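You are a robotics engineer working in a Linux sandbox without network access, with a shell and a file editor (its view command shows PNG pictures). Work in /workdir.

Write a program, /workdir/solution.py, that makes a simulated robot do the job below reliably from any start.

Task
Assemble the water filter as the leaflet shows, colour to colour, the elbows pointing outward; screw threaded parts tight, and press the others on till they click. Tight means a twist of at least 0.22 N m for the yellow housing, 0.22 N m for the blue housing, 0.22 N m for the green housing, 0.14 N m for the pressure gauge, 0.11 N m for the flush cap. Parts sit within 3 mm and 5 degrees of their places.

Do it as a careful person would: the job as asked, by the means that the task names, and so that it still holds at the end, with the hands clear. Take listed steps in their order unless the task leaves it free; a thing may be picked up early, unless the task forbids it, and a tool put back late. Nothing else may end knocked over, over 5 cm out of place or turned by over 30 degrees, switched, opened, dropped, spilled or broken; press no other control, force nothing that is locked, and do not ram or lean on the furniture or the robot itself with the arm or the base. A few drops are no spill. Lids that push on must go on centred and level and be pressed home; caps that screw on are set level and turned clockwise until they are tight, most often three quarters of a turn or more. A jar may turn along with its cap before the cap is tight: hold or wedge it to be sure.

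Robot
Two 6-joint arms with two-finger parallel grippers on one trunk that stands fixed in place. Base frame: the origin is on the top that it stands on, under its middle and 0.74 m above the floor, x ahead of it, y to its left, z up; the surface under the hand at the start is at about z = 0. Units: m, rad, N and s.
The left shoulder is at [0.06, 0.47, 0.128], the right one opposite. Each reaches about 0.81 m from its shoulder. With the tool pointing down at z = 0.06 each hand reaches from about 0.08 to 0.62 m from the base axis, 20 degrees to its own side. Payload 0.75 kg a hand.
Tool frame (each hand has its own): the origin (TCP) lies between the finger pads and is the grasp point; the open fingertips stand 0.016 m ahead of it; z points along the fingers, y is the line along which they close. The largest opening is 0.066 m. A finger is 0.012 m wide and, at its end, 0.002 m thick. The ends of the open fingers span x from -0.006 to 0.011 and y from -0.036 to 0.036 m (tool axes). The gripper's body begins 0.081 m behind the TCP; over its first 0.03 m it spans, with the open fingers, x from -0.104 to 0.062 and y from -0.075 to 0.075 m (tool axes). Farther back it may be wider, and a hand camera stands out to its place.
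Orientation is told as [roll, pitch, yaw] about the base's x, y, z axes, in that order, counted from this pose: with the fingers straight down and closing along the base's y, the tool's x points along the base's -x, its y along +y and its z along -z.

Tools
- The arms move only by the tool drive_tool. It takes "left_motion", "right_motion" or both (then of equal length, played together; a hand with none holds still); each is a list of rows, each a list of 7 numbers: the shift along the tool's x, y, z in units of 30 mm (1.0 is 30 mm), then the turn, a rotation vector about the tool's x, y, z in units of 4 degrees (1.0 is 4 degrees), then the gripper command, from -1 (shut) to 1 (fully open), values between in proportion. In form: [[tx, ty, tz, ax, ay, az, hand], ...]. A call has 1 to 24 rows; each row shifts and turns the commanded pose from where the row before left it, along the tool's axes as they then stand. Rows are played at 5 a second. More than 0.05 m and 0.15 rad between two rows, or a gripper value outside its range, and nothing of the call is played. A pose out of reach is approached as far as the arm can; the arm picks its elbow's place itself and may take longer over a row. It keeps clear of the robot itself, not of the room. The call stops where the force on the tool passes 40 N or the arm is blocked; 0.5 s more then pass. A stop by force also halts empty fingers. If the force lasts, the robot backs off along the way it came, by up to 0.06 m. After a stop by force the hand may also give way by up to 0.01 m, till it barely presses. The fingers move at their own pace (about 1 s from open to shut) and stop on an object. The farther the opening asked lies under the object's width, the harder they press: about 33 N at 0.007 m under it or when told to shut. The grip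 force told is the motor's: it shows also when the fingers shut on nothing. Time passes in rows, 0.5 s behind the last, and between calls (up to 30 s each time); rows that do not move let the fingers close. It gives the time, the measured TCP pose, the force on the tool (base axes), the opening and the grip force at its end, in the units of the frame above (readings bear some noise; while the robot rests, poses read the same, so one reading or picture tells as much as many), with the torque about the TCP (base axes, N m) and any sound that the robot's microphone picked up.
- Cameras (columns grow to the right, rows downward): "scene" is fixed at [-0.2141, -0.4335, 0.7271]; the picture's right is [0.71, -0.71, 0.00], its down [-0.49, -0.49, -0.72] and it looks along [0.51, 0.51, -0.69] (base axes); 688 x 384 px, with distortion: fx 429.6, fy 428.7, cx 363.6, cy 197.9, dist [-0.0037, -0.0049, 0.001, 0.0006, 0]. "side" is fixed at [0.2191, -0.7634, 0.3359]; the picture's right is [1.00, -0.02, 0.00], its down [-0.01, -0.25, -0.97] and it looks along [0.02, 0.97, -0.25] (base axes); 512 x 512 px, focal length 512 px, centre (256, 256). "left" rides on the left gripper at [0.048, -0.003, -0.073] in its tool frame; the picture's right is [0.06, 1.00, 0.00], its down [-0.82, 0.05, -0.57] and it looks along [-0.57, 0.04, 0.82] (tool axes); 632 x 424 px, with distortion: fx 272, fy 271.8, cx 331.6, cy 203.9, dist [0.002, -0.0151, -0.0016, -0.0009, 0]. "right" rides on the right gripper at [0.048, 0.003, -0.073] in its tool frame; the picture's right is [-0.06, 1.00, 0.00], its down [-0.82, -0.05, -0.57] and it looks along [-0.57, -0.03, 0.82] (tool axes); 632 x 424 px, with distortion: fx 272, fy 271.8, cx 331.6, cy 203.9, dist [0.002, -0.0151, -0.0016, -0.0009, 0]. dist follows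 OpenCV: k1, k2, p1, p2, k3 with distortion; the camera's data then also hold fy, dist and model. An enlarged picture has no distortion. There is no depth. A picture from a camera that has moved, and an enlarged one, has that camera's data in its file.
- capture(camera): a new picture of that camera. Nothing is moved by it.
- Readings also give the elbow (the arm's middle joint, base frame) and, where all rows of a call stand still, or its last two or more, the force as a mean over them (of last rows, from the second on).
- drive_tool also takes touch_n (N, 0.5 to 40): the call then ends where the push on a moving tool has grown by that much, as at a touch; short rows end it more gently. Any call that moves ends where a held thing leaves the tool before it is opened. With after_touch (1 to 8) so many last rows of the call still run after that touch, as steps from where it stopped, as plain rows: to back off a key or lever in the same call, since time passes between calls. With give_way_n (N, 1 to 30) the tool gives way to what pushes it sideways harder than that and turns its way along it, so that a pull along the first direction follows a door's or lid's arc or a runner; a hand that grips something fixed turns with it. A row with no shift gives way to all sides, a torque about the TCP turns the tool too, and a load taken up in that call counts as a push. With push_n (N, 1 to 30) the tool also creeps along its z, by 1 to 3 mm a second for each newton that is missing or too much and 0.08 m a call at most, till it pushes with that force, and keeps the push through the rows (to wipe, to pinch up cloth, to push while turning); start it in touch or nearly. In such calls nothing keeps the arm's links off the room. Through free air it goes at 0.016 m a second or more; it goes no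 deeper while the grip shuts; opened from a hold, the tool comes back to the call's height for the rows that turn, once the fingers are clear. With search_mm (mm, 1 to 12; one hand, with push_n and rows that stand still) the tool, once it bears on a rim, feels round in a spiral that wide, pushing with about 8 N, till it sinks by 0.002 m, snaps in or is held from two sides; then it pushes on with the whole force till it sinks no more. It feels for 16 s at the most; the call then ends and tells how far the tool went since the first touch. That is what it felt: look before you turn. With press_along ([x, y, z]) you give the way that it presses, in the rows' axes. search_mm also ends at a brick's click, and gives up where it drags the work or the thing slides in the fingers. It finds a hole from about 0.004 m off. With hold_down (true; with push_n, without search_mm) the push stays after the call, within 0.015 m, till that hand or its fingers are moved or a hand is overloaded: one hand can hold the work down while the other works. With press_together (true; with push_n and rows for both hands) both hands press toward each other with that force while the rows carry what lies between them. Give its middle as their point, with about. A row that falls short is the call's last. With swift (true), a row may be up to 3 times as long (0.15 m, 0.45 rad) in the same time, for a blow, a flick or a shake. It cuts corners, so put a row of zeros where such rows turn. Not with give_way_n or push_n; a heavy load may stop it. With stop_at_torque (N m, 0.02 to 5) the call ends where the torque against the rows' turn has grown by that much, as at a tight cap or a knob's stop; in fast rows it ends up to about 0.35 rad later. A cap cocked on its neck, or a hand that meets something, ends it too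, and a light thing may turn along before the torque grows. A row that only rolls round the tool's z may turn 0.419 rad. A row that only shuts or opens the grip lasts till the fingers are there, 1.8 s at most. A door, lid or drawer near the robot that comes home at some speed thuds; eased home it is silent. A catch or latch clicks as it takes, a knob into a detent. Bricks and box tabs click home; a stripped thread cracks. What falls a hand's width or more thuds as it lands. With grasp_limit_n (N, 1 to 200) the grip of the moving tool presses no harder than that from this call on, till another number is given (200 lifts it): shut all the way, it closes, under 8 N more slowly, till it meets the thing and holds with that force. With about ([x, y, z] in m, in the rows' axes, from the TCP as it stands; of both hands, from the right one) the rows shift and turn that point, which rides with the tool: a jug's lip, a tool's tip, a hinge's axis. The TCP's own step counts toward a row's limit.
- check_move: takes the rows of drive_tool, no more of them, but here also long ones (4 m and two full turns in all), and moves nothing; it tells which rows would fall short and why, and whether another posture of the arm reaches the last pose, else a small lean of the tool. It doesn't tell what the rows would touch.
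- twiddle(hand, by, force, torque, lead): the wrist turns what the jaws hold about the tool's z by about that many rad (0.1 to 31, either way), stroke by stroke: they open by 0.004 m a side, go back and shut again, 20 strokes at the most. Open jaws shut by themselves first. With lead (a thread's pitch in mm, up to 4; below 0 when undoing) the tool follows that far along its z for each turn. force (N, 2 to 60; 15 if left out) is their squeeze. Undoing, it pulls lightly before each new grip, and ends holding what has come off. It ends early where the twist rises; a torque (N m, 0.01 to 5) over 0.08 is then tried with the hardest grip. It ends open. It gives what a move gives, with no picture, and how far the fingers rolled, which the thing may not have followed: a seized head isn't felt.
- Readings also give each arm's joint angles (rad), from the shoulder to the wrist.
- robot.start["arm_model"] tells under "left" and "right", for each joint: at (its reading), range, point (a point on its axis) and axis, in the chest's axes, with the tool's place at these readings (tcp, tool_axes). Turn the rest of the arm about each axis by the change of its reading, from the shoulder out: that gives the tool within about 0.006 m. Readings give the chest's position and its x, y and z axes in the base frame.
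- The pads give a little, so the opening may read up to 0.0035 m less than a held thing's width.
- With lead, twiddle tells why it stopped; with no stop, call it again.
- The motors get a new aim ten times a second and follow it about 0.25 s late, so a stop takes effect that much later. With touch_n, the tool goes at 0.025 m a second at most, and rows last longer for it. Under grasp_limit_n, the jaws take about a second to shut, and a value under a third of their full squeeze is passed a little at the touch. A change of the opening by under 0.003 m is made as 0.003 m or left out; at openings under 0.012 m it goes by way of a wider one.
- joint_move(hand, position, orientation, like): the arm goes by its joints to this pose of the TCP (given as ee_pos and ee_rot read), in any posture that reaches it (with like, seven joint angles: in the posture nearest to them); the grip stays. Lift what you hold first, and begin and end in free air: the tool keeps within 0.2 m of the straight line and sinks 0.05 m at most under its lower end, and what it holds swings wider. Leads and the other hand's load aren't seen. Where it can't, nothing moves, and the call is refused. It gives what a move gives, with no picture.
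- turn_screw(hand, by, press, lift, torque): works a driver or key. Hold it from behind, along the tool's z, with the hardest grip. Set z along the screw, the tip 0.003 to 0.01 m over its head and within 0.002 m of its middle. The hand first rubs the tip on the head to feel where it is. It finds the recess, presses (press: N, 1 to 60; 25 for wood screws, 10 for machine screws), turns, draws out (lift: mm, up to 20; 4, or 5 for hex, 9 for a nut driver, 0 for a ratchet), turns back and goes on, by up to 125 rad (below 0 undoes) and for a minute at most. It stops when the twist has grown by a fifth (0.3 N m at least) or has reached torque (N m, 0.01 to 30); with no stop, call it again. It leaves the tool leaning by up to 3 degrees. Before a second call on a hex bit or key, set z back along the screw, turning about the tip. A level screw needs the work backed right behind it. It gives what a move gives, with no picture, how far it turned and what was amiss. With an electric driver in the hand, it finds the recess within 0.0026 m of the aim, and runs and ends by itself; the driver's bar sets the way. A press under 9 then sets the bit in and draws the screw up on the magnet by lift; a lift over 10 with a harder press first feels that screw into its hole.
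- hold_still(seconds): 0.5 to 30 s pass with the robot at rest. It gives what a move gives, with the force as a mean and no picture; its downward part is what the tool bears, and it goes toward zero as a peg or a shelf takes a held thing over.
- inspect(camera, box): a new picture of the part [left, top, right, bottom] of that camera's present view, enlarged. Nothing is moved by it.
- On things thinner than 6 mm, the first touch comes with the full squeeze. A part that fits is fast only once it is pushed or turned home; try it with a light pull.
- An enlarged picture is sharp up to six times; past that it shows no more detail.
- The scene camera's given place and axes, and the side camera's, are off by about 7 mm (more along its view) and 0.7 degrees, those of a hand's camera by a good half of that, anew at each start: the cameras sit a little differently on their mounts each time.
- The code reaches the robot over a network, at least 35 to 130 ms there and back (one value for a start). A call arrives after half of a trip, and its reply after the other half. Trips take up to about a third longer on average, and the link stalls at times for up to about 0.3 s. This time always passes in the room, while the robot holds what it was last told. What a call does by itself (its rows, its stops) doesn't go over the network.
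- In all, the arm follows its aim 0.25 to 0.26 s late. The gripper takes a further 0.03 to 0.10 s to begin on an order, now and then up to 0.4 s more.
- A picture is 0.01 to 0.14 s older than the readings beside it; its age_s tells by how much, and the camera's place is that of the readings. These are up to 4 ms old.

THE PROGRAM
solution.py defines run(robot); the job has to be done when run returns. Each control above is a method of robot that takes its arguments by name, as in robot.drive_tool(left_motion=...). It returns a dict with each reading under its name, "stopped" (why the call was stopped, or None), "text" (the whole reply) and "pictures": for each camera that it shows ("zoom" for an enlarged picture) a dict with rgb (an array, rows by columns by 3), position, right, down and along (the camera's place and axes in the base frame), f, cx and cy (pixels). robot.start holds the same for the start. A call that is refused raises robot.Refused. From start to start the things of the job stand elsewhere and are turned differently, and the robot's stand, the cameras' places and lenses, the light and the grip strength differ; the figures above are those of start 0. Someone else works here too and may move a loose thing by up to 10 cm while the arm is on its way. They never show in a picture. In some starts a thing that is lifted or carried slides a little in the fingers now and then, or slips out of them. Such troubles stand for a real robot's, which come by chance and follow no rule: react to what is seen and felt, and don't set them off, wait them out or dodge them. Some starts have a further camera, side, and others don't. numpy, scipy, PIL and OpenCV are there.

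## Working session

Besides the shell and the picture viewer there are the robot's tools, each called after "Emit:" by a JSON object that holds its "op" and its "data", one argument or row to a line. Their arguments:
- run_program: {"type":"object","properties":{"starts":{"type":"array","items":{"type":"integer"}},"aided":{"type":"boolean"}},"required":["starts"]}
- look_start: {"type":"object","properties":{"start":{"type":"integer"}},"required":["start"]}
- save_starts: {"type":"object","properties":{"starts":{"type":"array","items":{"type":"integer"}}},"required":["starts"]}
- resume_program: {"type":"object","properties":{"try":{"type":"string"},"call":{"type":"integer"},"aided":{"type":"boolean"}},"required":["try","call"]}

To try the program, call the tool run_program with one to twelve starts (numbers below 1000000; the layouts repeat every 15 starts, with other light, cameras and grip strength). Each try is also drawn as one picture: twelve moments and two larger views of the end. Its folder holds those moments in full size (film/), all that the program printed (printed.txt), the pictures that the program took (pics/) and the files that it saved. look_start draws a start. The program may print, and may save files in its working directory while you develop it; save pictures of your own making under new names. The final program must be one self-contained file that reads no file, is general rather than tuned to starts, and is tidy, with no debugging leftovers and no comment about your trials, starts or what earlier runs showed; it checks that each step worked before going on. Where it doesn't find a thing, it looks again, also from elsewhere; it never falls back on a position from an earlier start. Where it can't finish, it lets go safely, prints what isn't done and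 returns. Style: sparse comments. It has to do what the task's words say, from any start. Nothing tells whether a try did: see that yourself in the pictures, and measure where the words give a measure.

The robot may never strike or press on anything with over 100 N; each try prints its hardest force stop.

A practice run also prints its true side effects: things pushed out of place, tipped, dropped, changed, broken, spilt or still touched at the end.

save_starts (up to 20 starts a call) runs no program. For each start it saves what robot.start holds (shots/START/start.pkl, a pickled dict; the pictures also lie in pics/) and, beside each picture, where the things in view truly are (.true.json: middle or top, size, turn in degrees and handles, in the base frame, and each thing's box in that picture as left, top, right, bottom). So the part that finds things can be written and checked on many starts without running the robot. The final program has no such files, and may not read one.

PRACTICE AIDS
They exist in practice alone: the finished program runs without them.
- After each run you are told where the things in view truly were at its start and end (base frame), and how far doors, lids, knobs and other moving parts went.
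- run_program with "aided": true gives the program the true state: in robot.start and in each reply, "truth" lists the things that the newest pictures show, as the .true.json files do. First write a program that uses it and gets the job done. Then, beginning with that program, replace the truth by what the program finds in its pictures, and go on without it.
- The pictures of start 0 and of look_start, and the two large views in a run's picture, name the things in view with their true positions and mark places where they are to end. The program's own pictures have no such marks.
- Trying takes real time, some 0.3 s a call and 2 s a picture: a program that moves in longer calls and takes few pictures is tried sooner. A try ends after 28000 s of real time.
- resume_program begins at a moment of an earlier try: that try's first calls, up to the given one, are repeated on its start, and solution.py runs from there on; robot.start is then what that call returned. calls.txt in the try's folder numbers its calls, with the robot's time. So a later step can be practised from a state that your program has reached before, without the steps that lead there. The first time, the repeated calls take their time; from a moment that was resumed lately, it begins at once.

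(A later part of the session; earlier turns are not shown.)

View /workdir/pics/m.png

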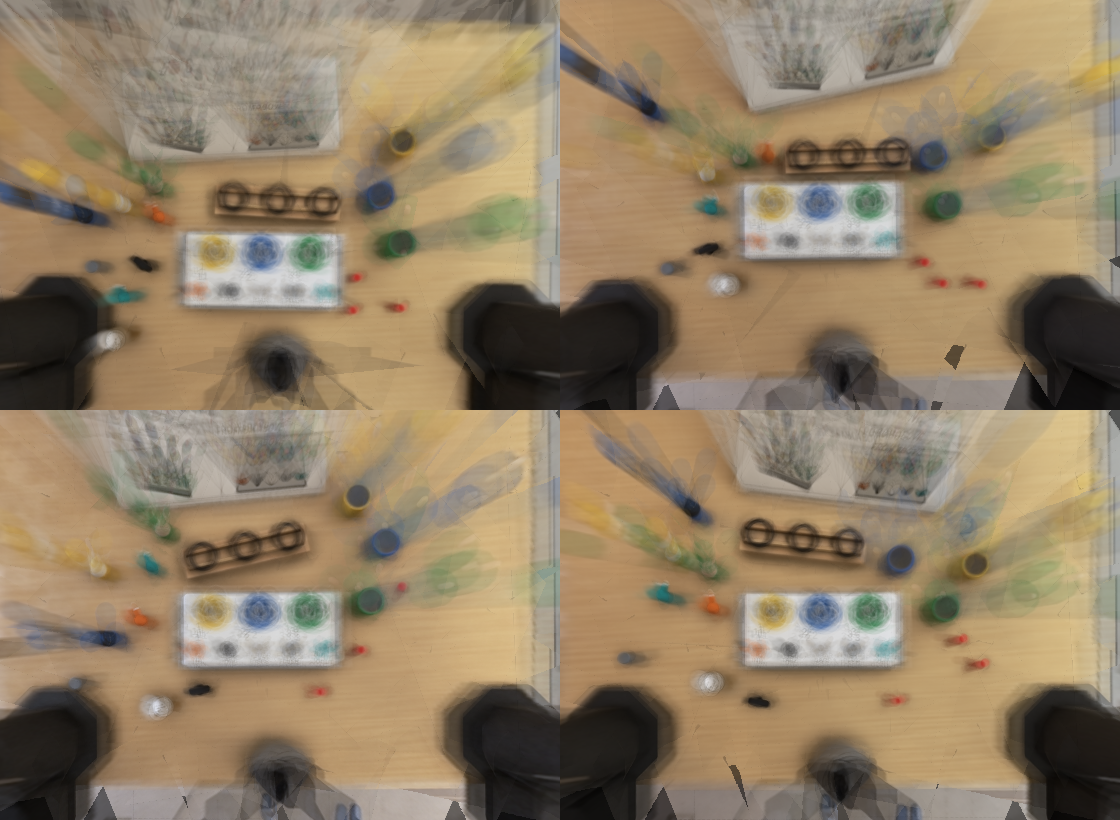

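```bash
cd /workdir && wc -l src/*.py dev/*.py && cat src/10_base.py src/20_arm.py
```

```text
    91 src/10_base.py
   212 src/20_arm.py
   243 src/30_vision.py
   164 src/40_parts.py
    75 src/50_space.py
   122 src/60_bench.py
   137 src/70_plan.py
   205 src/80_job.py
    43 dev/base0.py
    10 dev/cal1.py
    22 dev/cal2.py
    50 dev/cal3.py
    19 dev/cal4.py
    12 dev/col1.py
    16 dev/d1.py
    13 dev/d2.py
    35 dev/d3.py
    19 dev/d4.py
    29 dev/dims.py
    25 dev/dry.py
    24 dev/ds.py
     9 dev/e1.py
    18 dev/e2.py
    22 dev/e3.py
    16 dev/e4.py
    20 dev/e5.py
     7 dev/e6.py
    20 dev/exp.py
    54 dev/harness.py
     8 dev/j1.py
    15 dev/j2.py
     9 dev/k1.py
    14 dev/k2.py
    21 dev/kin0.py
     6 dev/lf1.py
     9 dev/lf2.py
    17 dev/lib.py
    15 dev/mont.py
    16 dev/prof.py
    23 dev/sc1.py
    28 dev/sc2.py
    13 dev/sc3.py
    26 dev/sv.py
    19 dev/t1.py
    77 dev/trk0.py
    20 dev/tv1.py
    16 dev/tv2.py
    26 dev/util.py
  2110 total
"""Assembles the water filter: seal rings, cartridges, housings, vent caps, gauge and flush cap, tap grip and elbows."""
import cv2
import numpy as np
from scipy.spatial.transform import Rotation

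X, Y, Z = np.eye(3)
DOWN = np.diag([-1.0, 1.0, -1.0])
SIDES = {'left': 1, 'right': -1}
MAX_OPEN = 0.066
TIP = 0.016
PAD = 0.010 * Z


class Trouble(Exception):
    """A step that did not work."""


def norm(v):
    return float(np.linalg.norm(v))


def first_item(pair):
    return pair[0]


def unit(v):
    return v / np.maximum(np.linalg.norm(v, axis=-1, keepdims=True), 1e-12)


def turn(vector):
    return cv2.Rodrigues(np.asarray(vector, float))[0]


def unturn(matrix):
    return Rotation.from_matrix(matrix).as_rotvec()


def wrap(angle, period=2 * np.pi):
    return (angle + period / 2) % period - period / 2


def heading(angle):
    angle = np.asarray(angle, float)
    return np.stack([np.cos(angle), np.sin(angle), 0 * angle], -1)


def bearing(v):
    return float(np.arctan2(v[1], v[0]))


def skew(v):
    return np.array([[0, -v[2], v[1]], [v[2], 0, -v[0]], [-v[1], v[0], 0]])


def circles(radius, heights, count=14):
    return np.concatenate([radius * heading(np.arange(count) * 2 * np.pi / count) + Z * z for z in heights])


class Pose:
    """A rigid frame: position p, axes in the columns of R."""

    def __init__(self, p=(0, 0, 0), R=np.eye(3)):
        self.p, self.R = np.array(p, float), np.array(R, float)

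    def __matmul__(self, other):
        return Pose(self(other.p), self.R @ other.R)

    def __call__(self, points):
        return np.asarray(points, float) @ self.R.T + self.p

    @property
    def inv(self):
        return Pose(-self.R.T @ self.p, self.R.T)

    def moved(self, shift):
        return Pose(self.p + shift, self.R)

    def nudged(self, twist):
        return Pose(self.p + twist[:3], turn(twist[3:]) @ self.R)

    def minus(self, other):
        return np.r_[self.p - other.p, unturn(self.R @ other.R.T)]

    def spun(self, centre, vector):
        spin = turn(vector)
        return Pose(centre + spin @ (self.p - centre), spin @ self.R)


def tool_axes(yaw, lean=0.0):
    """Fingers down, the camera's far side toward yaw; lean swings the fingertips that way."""
    return turn(Z * yaw) @ turn(-Y * lean) @ DOWN


class Chain:
    """Kinematics of one arm: base yaw, shoulder, elbow and a three-axis wrist."""
    USED = [0, 1, 3, 4, 5, 6]

    def __init__(self, model, chest):
        points = np.array(model['point'])[self.USED] + chest
        upper = points[2] - points[1]
        self.shoulder, self.range = points[1], np.array(model['range'])[self.USED]
        self.spin = np.sign(model['axis'][0][2])
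        self.upper, self.fore, self.hand = norm(upper), norm(points[4] - points[2]), norm(model['tcp'] + chest - points[4])
        self.bend = np.arctan2(upper @ heading(self.spin * model['at'][0]), upper[2]) - model['at'][1]

    def links(self, q):
        """The tool's pose, each joint's axis and a point on it."""
        base = turn(Z * self.spin * q[0])
        fore = base @ turn(Y * (q[1] + q[2]))
        roll = fore @ turn(Z * self.spin * q[3])
        hand = roll @ turn(Y * q[4]) @ turn(Z * self.spin * q[5])
        elbow = self.shoulder + self.upper * base @ [np.sin(q[1] + self.bend), 0, np.cos(q[1] + self.bend)]
        wrist = elbow + self.fore * fore[:, 2]
        axes = [self.spin * Z, base[:, 1], base[:, 1], self.spin * fore[:, 2], roll[:, 1], self.spin * hand[:, 2]]
        return Pose(wrist + self.hand * hand[:, 2], hand), np.array(axes), np.array([self.shoulder] * 2 + [elbow] + [wrist] * 3)

    def pose(self, q):
        return self.links(q)[0]

    def jacobian(self, q, point=None):
        tool, axes, points = self.links(q)
        return np.r_[np.cross(axes, (tool.p if point is None else point) - points).T, axes.T]

    def solve(self, goal):
        span = goal.p - self.hand * goal.R[:, 2] - self.shoulder
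        fold = np.arccos(np.clip((span @ span - self.upper ** 2 - self.fore ** 2) / (2 * self.upper * self.fore), -1, 1))
        pitch = np.arctan2(norm(span[:2]), span[2]) - np.arctan2(self.fore * np.sin(fold), self.upper + self.fore * np.cos(fold))
        M = (turn(Z * bearing(span)) @ turn(Y * (pitch + fold))).T @ goal.R
        return np.array([self.spin * bearing(span), pitch - self.bend, fold + self.bend, self.spin * np.arctan2(M[1, 2], M[0, 2]),
                         np.arccos(np.clip(M[2, 2], -1, 1)), self.spin * np.arctan2(M[2, 1], -M[2, 0])])

    def stretch(self, q):
        return self.upper * np.sin(q[1] + self.bend) + self.fore * np.sin(q[1] + q[2])

    def slack(self, q):
        """How far the joints are from their stops and from singular postures."""
        return min((q - self.range[:, 0]).min() - 0.1, (self.range[:, 1] - q).min() - 0.1, q[2] - 0.55, q[4] - 0.3, 4 * (self.stretch(q) - 0.08))


class Arm:
    """Drives one hand to true poses, allowing for joint offsets, sag and friction."""
    FRICTION = np.array([2.5, 13, 7, 3, 3.3, 2.8]) * 1e-3
    STIFFNESS = np.array([43, 265, 227, 10, 37, 10.0])

    def __init__(self, robot, side):
        self.robot, self.side, self.sign = robot, side, SIDES[side]
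        self.chain = Chain(robot.start['arm_model'][side], np.array(robot.start['chest position']))
        self.offsets = np.zeros(6)
        self.mount = None
        self.fix = np.zeros(6)
        self.width, self.heard = MAX_OPEN, ''
        self.read(robot.start)
        self.leads = np.array([-self.FRICTION, self.FRICTION])
        self.reset_aim()

    def read(self, reply):
        self.reply = reply
        self.told = Pose(reply[self.side + '_ee_pos'], Rotation.from_euler('xyz', reply[self.side + '_ee_rot']).as_matrix() @ DOWN)
        self.q = self.chain.solve(self.told)
        self.opening = reply[self.side + '_opening']
        self.heard += str(reply.get('heard', ''))

    def tool_at(self, q):
        return self.chain.pose(q + self.offsets).nudged(self.fix)

    def joints_for(self, goal):
        return self.chain.solve(goal.nudged(-self.fix)) - self.offsets

    @property
    def tool(self):
        return self.tool_at(self.q)

    @property
    def force(self):
        return np.array(self.reply.get(self.side + '_mean force', self.reply[self.side + '_ft_force']))

    def sag(self, q):
        return np.array([0, -0.06 * self.chain.stretch(q), 0, 0, 0, 0])

    def row(self, shift=(0, 0, 0), spin=(0, 0, 0)):
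        grip = np.clip(2 * self.width / MAX_OPEN - 1, -1, 1)
        return [float(v) for v in (*np.divide(shift, 0.03), *np.degrees(spin) / 4, grip)]

    def command(self, aims, rest=0, **options):
        """Sends the joints' aims as rows; False if the arm fell short or stopped at a torque."""
        rows, last = [], self.chain.pose(self.aim)
        for aim in aims:
            step = last.inv @ self.chain.pose(aim)
            count = 1 + int(max(norm(step.p) / 0.045, norm(unturn(step.R)) / 0.14))
            for part in np.linspace(self.aim, aim, count + 1)[1:]:
                step, last = last.inv @ self.chain.pose(part), self.chain.pose(part)
                rows.append(self.row(step.p, unturn(step.R)))
            self.aim = aim
        rows += [self.row()] * rest
        for i in range(0, len(rows), 24):
            reply = self.robot.drive_tool(**{self.side + '_motion': rows[i:i + 24]}, **options)
            self.read(reply)
            if reply['stopped'] or 'out of reach' in reply['text']:
                self.reset_aim()
                if reply['stopped'] and 'torque grew' not in reply['stopped']:
                    raise Trouble('the hand was stopped')
                return False
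        return True

    def allows(self, pose):
        """Whether the robot comes down to a pose, with a little to spare, or stops short of its own body."""
        pose = pose.moved(0.002 * (unit((self.chain.shoulder - pose.p) * [1, 1, 0]) - Z))
        high, low = self.joints_for(Pose((*pose.p[:2], 0.17), pose.R)), self.joints_for(pose)
        poses = [self.chain.pose(q) for q in (*np.linspace(self.aim, high, 5), low + self.sag(low) + self.leads.mean(0))]
        steps = [a.inv @ b for a, b in zip(poses, poses[1:])]
        rows = [self.row(step.p, unturn(step.R)) for step in steps]
        return 'fall short' not in self.robot.check_move(**{self.side + '_motion': rows})['text']

    def reset_aim(self):
        """Rows are relative, so the commanded pose is set anew wherever it is not known."""
        self.aim = self.q + self.sag(self.q) + self.leads.mean(0)
        pose = self.chain.pose(self.aim)
        angles = Rotation.from_matrix(pose.R @ DOWN).as_euler('xyz')
        self.read(self.robot.joint_move(hand=self.side, position=pose.p.tolist(), orientation=angles.tolist(),
                                        like=np.insert(self.aim, 2, 0).tolist()))

    def follow(self, way, touching=False, **options):
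        """Runs the joints through the given places, each led by its friction and sag."""
        aims, last, run = [], self.q, np.zeros(6)
        lead = np.clip(self.aim - self.q - self.sag(self.q), *self.leads)
        for q in way:
            step, last = q - last, q
            run = np.where(step * run < 0, step, run + step)
            lead = np.where(np.abs(step) > 3e-4, np.where(step > 0, self.leads[1], self.leads[0]), lead)
            aims.append(q + self.sag(q) + lead)
        if not self.command(aims, **options):
            return False
        if not touching and self.chain.stretch(last) > 0.15:
            short = last - self.q
            self.leads += short * np.where(np.abs(short) > 0.012, 0.8, np.clip(np.abs(run) / 0.02, 0, 0.4))
            self.leads[(run > 0).astype(int), np.arange(6)] += 0.15 * np.clip(short, -0.004, 0.004) * (np.abs(run) > 0.02)
        return True

    def give(self, q, point):
        """How far to aim the joints beyond their places for each newton that a point of the tool is to press down."""
        return -self.chain.jacobian(q, self.chain.pose(q)(point))[2] / self.STIFFNESS

    def push(self, q, point, force):
        lead = self.give(q, point)
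        sliding = np.clip(lead / 2e-4, -1, 1) * np.diff(self.leads, axis=0)[0] / 2
        return self.command([q + self.sag(q) + self.leads.mean(0) + sliding + lead * force], rest=2)

    def relax(self):
        self.command([self.q + self.sag(self.q) + self.leads.mean(0)])

    def line(self, goal, pace=0.025, start=None):
        start = start or self.tool
        gap = goal.minus(start)
        count = int(np.ceil(max(1, norm(gap[:3]) / pace, norm(gap[3:]) / 0.1)))
        return [self.joints_for(start.nudged(gap * part)) for part in np.linspace(0, 1, count + 1)[1:]]

    def swing(self, start, end):
        """A way that is straight in the joints."""
        count = 1 + int(np.abs(end - start).max() / 0.11)
        while True:
            way = np.linspace(start, end, count + 1)
            poses = [self.chain.pose(q) for q in way]
            longest = max(max(norm(a.p - b.p) / 0.033, norm(a.R - b.R) / 0.16) for a, b in zip(poses, poses[1:]))
            if longest <= 1:
                return list(way[1:])
            count = int(count * longest) + 1

    def within_reach(self, pose, pivot):
        """Leans a pose about a point until the arm reaches it; None if it never does."""
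        axis = unit(np.cross(pose.p - self.chain.shoulder, Z))
        for angle in np.arange(0, 0.9, 0.06):
            leaning = pose.spun(pivot, axis * angle)
            if self.chain.slack(self.joints_for(leaning)) > 0:
                return leaning
        return None

    def move(self, goal, pace=0.025, **options):
        self.follow(self.line(goal, pace), **options)

    def lower(self, goal, point, tolerance=0.0006, rise=0.01):
        """Comes down to a pose, each joint from the same side, until a point of the tool is on it."""
        q = self.joints_for(goal)
        up = self.joints_for(goal.moved(Z * rise)) - q
        up = np.copysign(np.maximum(np.abs(up), rise * np.array([0.9, 1.2, 1.2, 1.5, 1.5, 1.2])), np.where(np.abs(up) < 1e-3, 1, up))
        for attempt in range(6):
            if not self.follow(self.line(self.tool_at(q + up), 0.012) + [q + up * part for part in (1, 0.6, 0.25, 0)], touching=True):
                up = up / 3
                continue
            miss = goal(point) - self.tool(point)
            log('      lower', miss * 1000, (q - self.q) * 1000)
            if norm(miss[:2]) < tolerance * (1 + 0.15 * attempt) and abs(miss[2]) < 0.001 + tolerance:
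                return
            self.leads += np.clip(q - self.q, -0.008, 0.008) * (0.5 if attempt else 0.9)

    @property
    def twist(self):
        """The clockwise torque that the hand puts on what it holds."""
        return self.reply[self.side + '_torque'][2]

    def jaws(self, width, limit=200, wait=1):
        self.width = width
        self.read(self.robot.drive_tool(**{self.side + '_motion': [self.row()] * wait}, grasp_limit_n=limit))
        return self.opening
```

```bash
cd /workdir && cat src/30_vision.py
```

```text
# Colours relative to the manifold's white.
COLOURS = {'yellow': [(0.97, 0.80, 0.26), (0.80, 0.58, 0.15)], 'orange': [(0.92, 0.46, 0.19), (0.75, 0.31, 0.11)],
           'red': [(0.85, 0.17, 0.16), (0.55, 0.09, 0.07)], 'green': [(0.22, 0.60, 0.35), (0.18, 0.42, 0.19)],
           'teal': [(0.17, 0.62, 0.62), (0.18, 0.45, 0.40)], 'blue': [(0.20, 0.40, 0.73), (0.20, 0.30, 0.46)],
           'wood': [(0.91, 0.72, 0.47), (0.62, 0.45, 0.28)], 'plain': [(1, 1, 1), (0.8, 0.74, 0.68)]}
HUES = unit(np.array([c for pair in COLOURS.values() for c in pair], np.float32))


def ramp(value, low, high):
    return np.clip((value - low) / (high - low), 0, 1)


def classify(rgb):
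    """How much each colour of an array belongs to each named class."""
    near = unit(rgb + np.float32(0.004)) @ HUES.T
    weight = np.exp((near - near.max(-1, keepdims=True)) * 260)
    share = (weight[..., ::2] + weight[..., 1::2]) / weight.sum(-1, keepdims=True)
    level = rgb.max(-1)
    vivid = ramp(level - rgb.min(-1), 0.07, 0.13)
    black = (1 - ramp(level, 0.24, 0.34)) * (1 - vivid)
    out = {name: share[..., i] * (1 - black) for i, name in enumerate(COLOURS)}
    out.update(black=black, white=out['plain'] * ramp(level, 0.56, 0.70), grey=out['plain'] * (1 - ramp(level, 0.60, 0.74)))
    return out


class View:
    """An undistorted, white-balanced picture and the pose of its camera."""

    def __init__(self, picture, white=None):
        self.size = np.array(picture['rgb'].shape[1::-1])
        self.focal = np.array([picture['f'], picture.get('fy', picture['f'])])
        self.centre = np.array([picture['cx'], picture['cy']]) - 0.5
        image = picture['rgb'].astype(np.float32)
        if 'dist' in picture:
            K = np.array([[self.focal[0], 0, self.centre[0]], [0, self.focal[1], self.centre[1]], [0, 0, 1]])
            maps = cv2.initUndistortRectifyMap(K, np.array(picture['dist'], float), None, K, tuple(self.size), cv2.CV_32FC1)
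            image = np.maximum(cv2.remap(image, *maps, cv2.INTER_CUBIC, borderMode=cv2.BORDER_REPLICATE), 0)
        self.raw = image
        self.balance(self.guess_white() if white is None else white)
        axes = np.array([picture[k] for k in ('right', 'down', 'along')]).T
        self.pose = Pose(picture['position'], Rotation.from_matrix(axes).as_matrix())
        self.hidden = np.zeros(image.shape[:2], np.float32)

    def guess_white(self):
        pixels = self.raw[::3, ::3].reshape(-1, 3)
        return np.median(pixels[pixels.min(1) >= np.percentile(pixels.min(1), 98)], 0)

    def balance(self, white):
        self.white = np.array(white, np.float32)
        self.image = self.raw / self.white
        self._classes = None

    @property
    def classes(self):
        if self._classes is None:
            self._classes = classify(cv2.GaussianBlur(self.image, (0, 0), 0.7))
        return self._classes

    def project(self, points):
        local = (points - self.pose.p) @ self.pose.R
        return self.centre + self.focal * local[..., :2] / np.maximum(local[..., 2:], 0.004)

    def on_level(self, pixels, height):
        flat = (np.asarray(pixels, float) - self.centre) / self.focal
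        rays = np.concatenate([flat, np.ones(flat.shape[:-1] + (1,))], -1) @ self.pose.R.T
        return self.pose.p + rays * (height - self.pose.p[2]) / np.minimum(rays[..., 2:], -0.02)

    def sample(self, layer, pixels, outside=0.0):
        grid = pixels.reshape(len(pixels), -1, 2).astype(np.float32)
        found = cv2.remap(layer, grid[..., 0], grid[..., 1], cv2.INTER_LINEAR, borderValue=(outside,) * 3)
        return found.reshape(pixels.shape[:-1] + layer.shape[2:])

    def free(self, pixels):
        return self.sample(self.hidden, pixels, 1.0) < 0.5

    def hide(self, points, margin=2):
        hull = cv2.convexHull(np.clip(self.project(points), -9000, 9000).astype(np.int32))
        cv2.fillConvexPoly(self.hidden, hull, 1.0)
        if margin:
            cv2.polylines(self.hidden, [hull], True, 1.0, 2 * margin)


class Outline:
    """Points on edges of a body, with each edge's direction, its outer side and the colours on both sides."""

    def __init__(self):
        self.points, self.along, self.outward, self.inner, self.outer = [], [], [], [], []

    def add(self, points, along, outward, inner, outer=None, keep=None):
        keep = np.ones(len(points), bool) if keep is None else keep
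        for store, value in ((self.points, points), (self.along, along), (self.outward, outward)):
            store.extend(np.broadcast_to(value, points.shape)[keep])
        self.inner += [inner] * int(keep.sum())
        self.outer += [outer] * int(keep.sum())
        return self

    def circle(self, centre, radius, inner, outer=None, count=48):
        out = heading(np.arange(count) * 2 * np.pi / count)
        return self.add(np.asarray(centre) + radius * out, np.cross(Z, out), out, inner, outer)


def find_edges(view, outline, pose, reach):
    """Searches across the predicted edges; gives body points, found pixels, normals and the number looked for."""
    if not outline.points:
        return np.zeros((0, 3)), np.zeros((0, 2)), np.zeros((0, 2)), 0
    points = np.array(outline.points)
    pixels = view.project(pose(points))
    along = unit(view.project(pose(points + 1e-4 * np.array(outline.along))) - pixels)
    normals = along[:, ::-1] * [1, -1]
    out = view.project(pose(points + 1e-4 * np.array(outline.outward))) - pixels
    normals *= np.where((out * normals).sum(1) < 0, -1, 1)[:, None]
    steps = np.arange(-reach - 3, reach + 3.1, 0.5)
    track = pixels[:, None] + steps[:, None] * normals[:, None]
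    profile, free = view.sample(view.image, track), view.free(track)
    before, after = (profile[:, :-12] + profile[:, 2:-10]) / 2, (profile[:, 12:] + profile[:, 10:-2]) / 2
    inner, outer = classify(before), classify(after)
    match = np.zeros(before.shape[:2])
    for i, (a, b) in enumerate(zip(outline.inner, outline.outer)):
        match[i] = inner[a][i] * (outer[b][i] if b else 1 - outer[a][i])
    change = after - before
    contrast = np.linalg.norm(change, axis=2)
    slope = ((profile[:, 8:-4] - profile[:, 4:-8]) * unit(change)).sum(2)
    valid = free[:, :-12] & free[:, 12:] & (match > 0.35) & (contrast > 0.09) & (slope > 0.3 * contrast)
    score = valid * match * np.sqrt(np.maximum(slope, 0)) * (1 - 0.4 * np.abs(steps[6:-6]) / (reach + 1))
    best, rows = score.argmax(1), np.arange(len(points))
    window = best[:, None] + np.arange(1, 12)
    rise = np.maximum((np.diff(profile[rows[:, None], window], axis=1) * change[rows, best][:, None]).sum(2), 0) ** 2 + 1e-12
    offset = (rise * (steps[window[:, 1:]] - 0.25)).sum(1) / rise.sum(1)
    found = score[rows, best] > 0
    visible = free[:, len(steps) // 2 - 5] & free[:, len(steps) // 2 + 5]
    return points[found], (pixels + offset[:, None] * normals)[found], normals[found], int(visible.sum())


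class Fit:
    """A body's pose found from its edges. Twists are about the pivot, spread is the guess's uncertainty."""

    def __init__(self, view, shape, guess, spread, reaches=(8, 4, 2), pivot=None, axes=np.eye(3), start=None):
        pivot = guess.p if pivot is None else pivot
        to_body = guess.inv @ Pose(pivot)
        prior = np.kron(np.eye(2), axes.T) / np.array(spread)[:, None]
        frame, home = (start or guess) @ to_body, Pose(pivot)
        self.count, self.share, self.information = 0, 0.0, np.zeros((6, 6))
        for reach in reaches:
            pose = frame @ to_body.inv
            points, pixels, normals, wanted = find_edges(view, shape(pose.inv(view.pose.p)), pose, reach)
            if len(points) < 6:
                self.count, self.share = 0, 0.0
                break
            for scale in np.geomspace(reach / 2, max(0.35, reach / 8), 5):
                world = (frame @ to_body.inv)(points)
                miss = ((pixels - view.project(world)) * normals).sum(1)
                local = (world - view.pose.p) @ view.pose.R
                gain = normals * view.focal / local[:, 2:]
                pull = np.c_[gain, -(gain * local[:, :2]).sum(1) / local[:, 2]] @ view.pose.R.T
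                J = np.c_[pull, np.cross(world - frame.p, pull)]
                weight = 1 / (1 + (miss / scale) ** 2) ** 1.5 / max(scale, 0.6) ** 2
                self.information = J.T @ (J * weight[:, None])
                step = np.linalg.solve(self.information + prior.T @ prior, J.T @ (weight * miss) - prior.T @ prior @ frame.minus(home))
                frame = frame.nudged(step)
            self.inliers = points[np.abs(miss - J @ step) < 0.9]
            self.count = len(self.inliers)
            self.share = self.count / max(wanted, len(points), 1)
        self.pose = frame @ to_body.inv


DECK = 0.036
NECKS = {'yellow': (0, 0.092), 'blue': (0, 0), 'green': (0, -0.092)}
PORTS = {'orange': (-0.072, 0.124), 'black': (-0.072, 0.062), 'white': (-0.072, 0), 'grey': (-0.072, -0.062), 'teal': (-0.072, -0.124)}
DISCS = Outline()
for _colour, _place in NECKS.items():
    DISCS.circle((*_place, DECK), 0.0339, _colour, 'white', 64)
for _colour, _place in PORTS.items():
    DISCS.circle((*_place, DECK), 0.0139, _colour, 'white', 32)


def blobs(layer, least):
    mask = cv2.morphologyEx((layer > 0.5).astype(np.uint8), cv2.MORPH_CLOSE, np.ones((5, 5), np.uint8))
    hulls = [cv2.convexHull(c) for c in cv2.findContours(mask, cv2.RETR_EXTERNAL, cv2.CHAIN_APPROX_SIMPLE)[0]]
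    moments = [m for m in map(cv2.moments, hulls) if m['m00'] >= least]
    return [(m['m10'] / m['m00'], m['m01'] / m['m00']) for m in moments]


def balance_on_deck(view, manifold):
    spots = np.array([(x, y, DECK) for x in (-0.048, -0.040, 0.030) for y in np.linspace(-0.14, 0.14, 29)])
    pixels = view.project(manifold(spots))
    seen = view.sample(view.raw, pixels)[view.free(pixels)]
    seen = seen[np.abs(unit(seen / view.white) - 3 ** -0.5).max(1) < 0.08]
    if len(seen) >= 12:
        view.balance(np.median(seen[seen.sum(1) >= 0.8 * np.percentile(seen.sum(1), 80)], 0))


def search_manifold(view):
    """Finds the manifold anywhere in a picture from its blue and green discs."""
    spots = {c: [view.on_level(p, DECK) for p in blobs(view.classes[c], 60)] for c in ('blue', 'green')}
    best = None
    for blue in spots['blue']:
        for green in spots['green']:
            if abs(norm(blue - green) - 0.092) < 0.025:
                guess = Pose(blue * [1, 1, 0], turn(Z * (bearing(blue - green) - np.pi / 2)))
                fit = Fit(view, lambda eye: DISCS, guess, [0.01] * 3 + [0.05] * 3, (14, 10, 7, 4, 2), guess((0, 0, DECK)))
                if fit.count > 70 and fit.share > 0.3 and (best is None or fit.count > best.count):
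                    best = fit
    return best and best.pose


class Calibration:
    """Finds the manifold's place, the joints' offsets and the cameras' mounts from views of the manifold."""
    ARM_SPREAD = np.array([0.03, 0.015, 0.015, 0.05, 0.04, 0.05] + [0.0045] * 3 + [0.008] * 3)

    def __init__(self, arms):
        self.arms, self.manifold, self.views = list(arms), None, []
        self.mounts = [arm.mount for arm in self.arms]
        self.values = np.zeros((len(self.arms), 12))

    def add(self, arm, camera, information):
        """camera: its pose in the manifold's frame."""
        noise = np.linalg.inv(information + np.eye(6)) + np.diag([0.0005] * 3 + [0.0015] * 3) ** 2
        self.views.append((self.arms.index(arm), arm.q.copy(), camera, np.linalg.cholesky(np.linalg.inv(noise)).T))
        for _ in range(3):
            self.improve()

    def improve(self):
        size = 4 + self.values.size
        weights = np.r_[1, 1, 1 / 0.003, 1, np.tile(1 / self.ARM_SPREAD, len(self.arms))]
        rows, misses = [np.diag(weights)], [-weights * np.r_[0, 0, self.manifold.p[2], 0, self.values.ravel()]]
        for index, q, seen, root in self.views:
            arm = self.arms[index]
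            tool, seen = arm.chain.pose(q + arm.offsets), self.manifold @ seen
            camera = tool @ arm.mount
            J = np.zeros((6, size))
            J[:3, :3], J[:, 3] = -np.eye(3), -np.r_[np.cross(Z, seen.p - self.manifold.p), Z]
            J[:, 4 + 12 * index:16 + 12 * index] = np.c_[arm.chain.jacobian(q + arm.offsets, camera.p), np.kron(np.eye(2), tool.R)]
            miss = root @ seen.minus(camera)
            trust = 1 / np.sqrt(1 + miss @ miss / 100)
            rows.append(trust * root @ J)
            misses.append(trust * miss)
        step = np.linalg.lstsq(np.concatenate(rows), np.concatenate(misses), rcond=None)[0]
        self.manifold = self.manifold.nudged(np.r_[step[:3], 0, 0, step[3]])
        self.values += step[4:].reshape(self.values.shape)
        for arm, mount, values in zip(self.arms, self.mounts, self.values):
            arm.offsets, arm.mount = values[:6].copy(), mount.nudged(values[6:])
```

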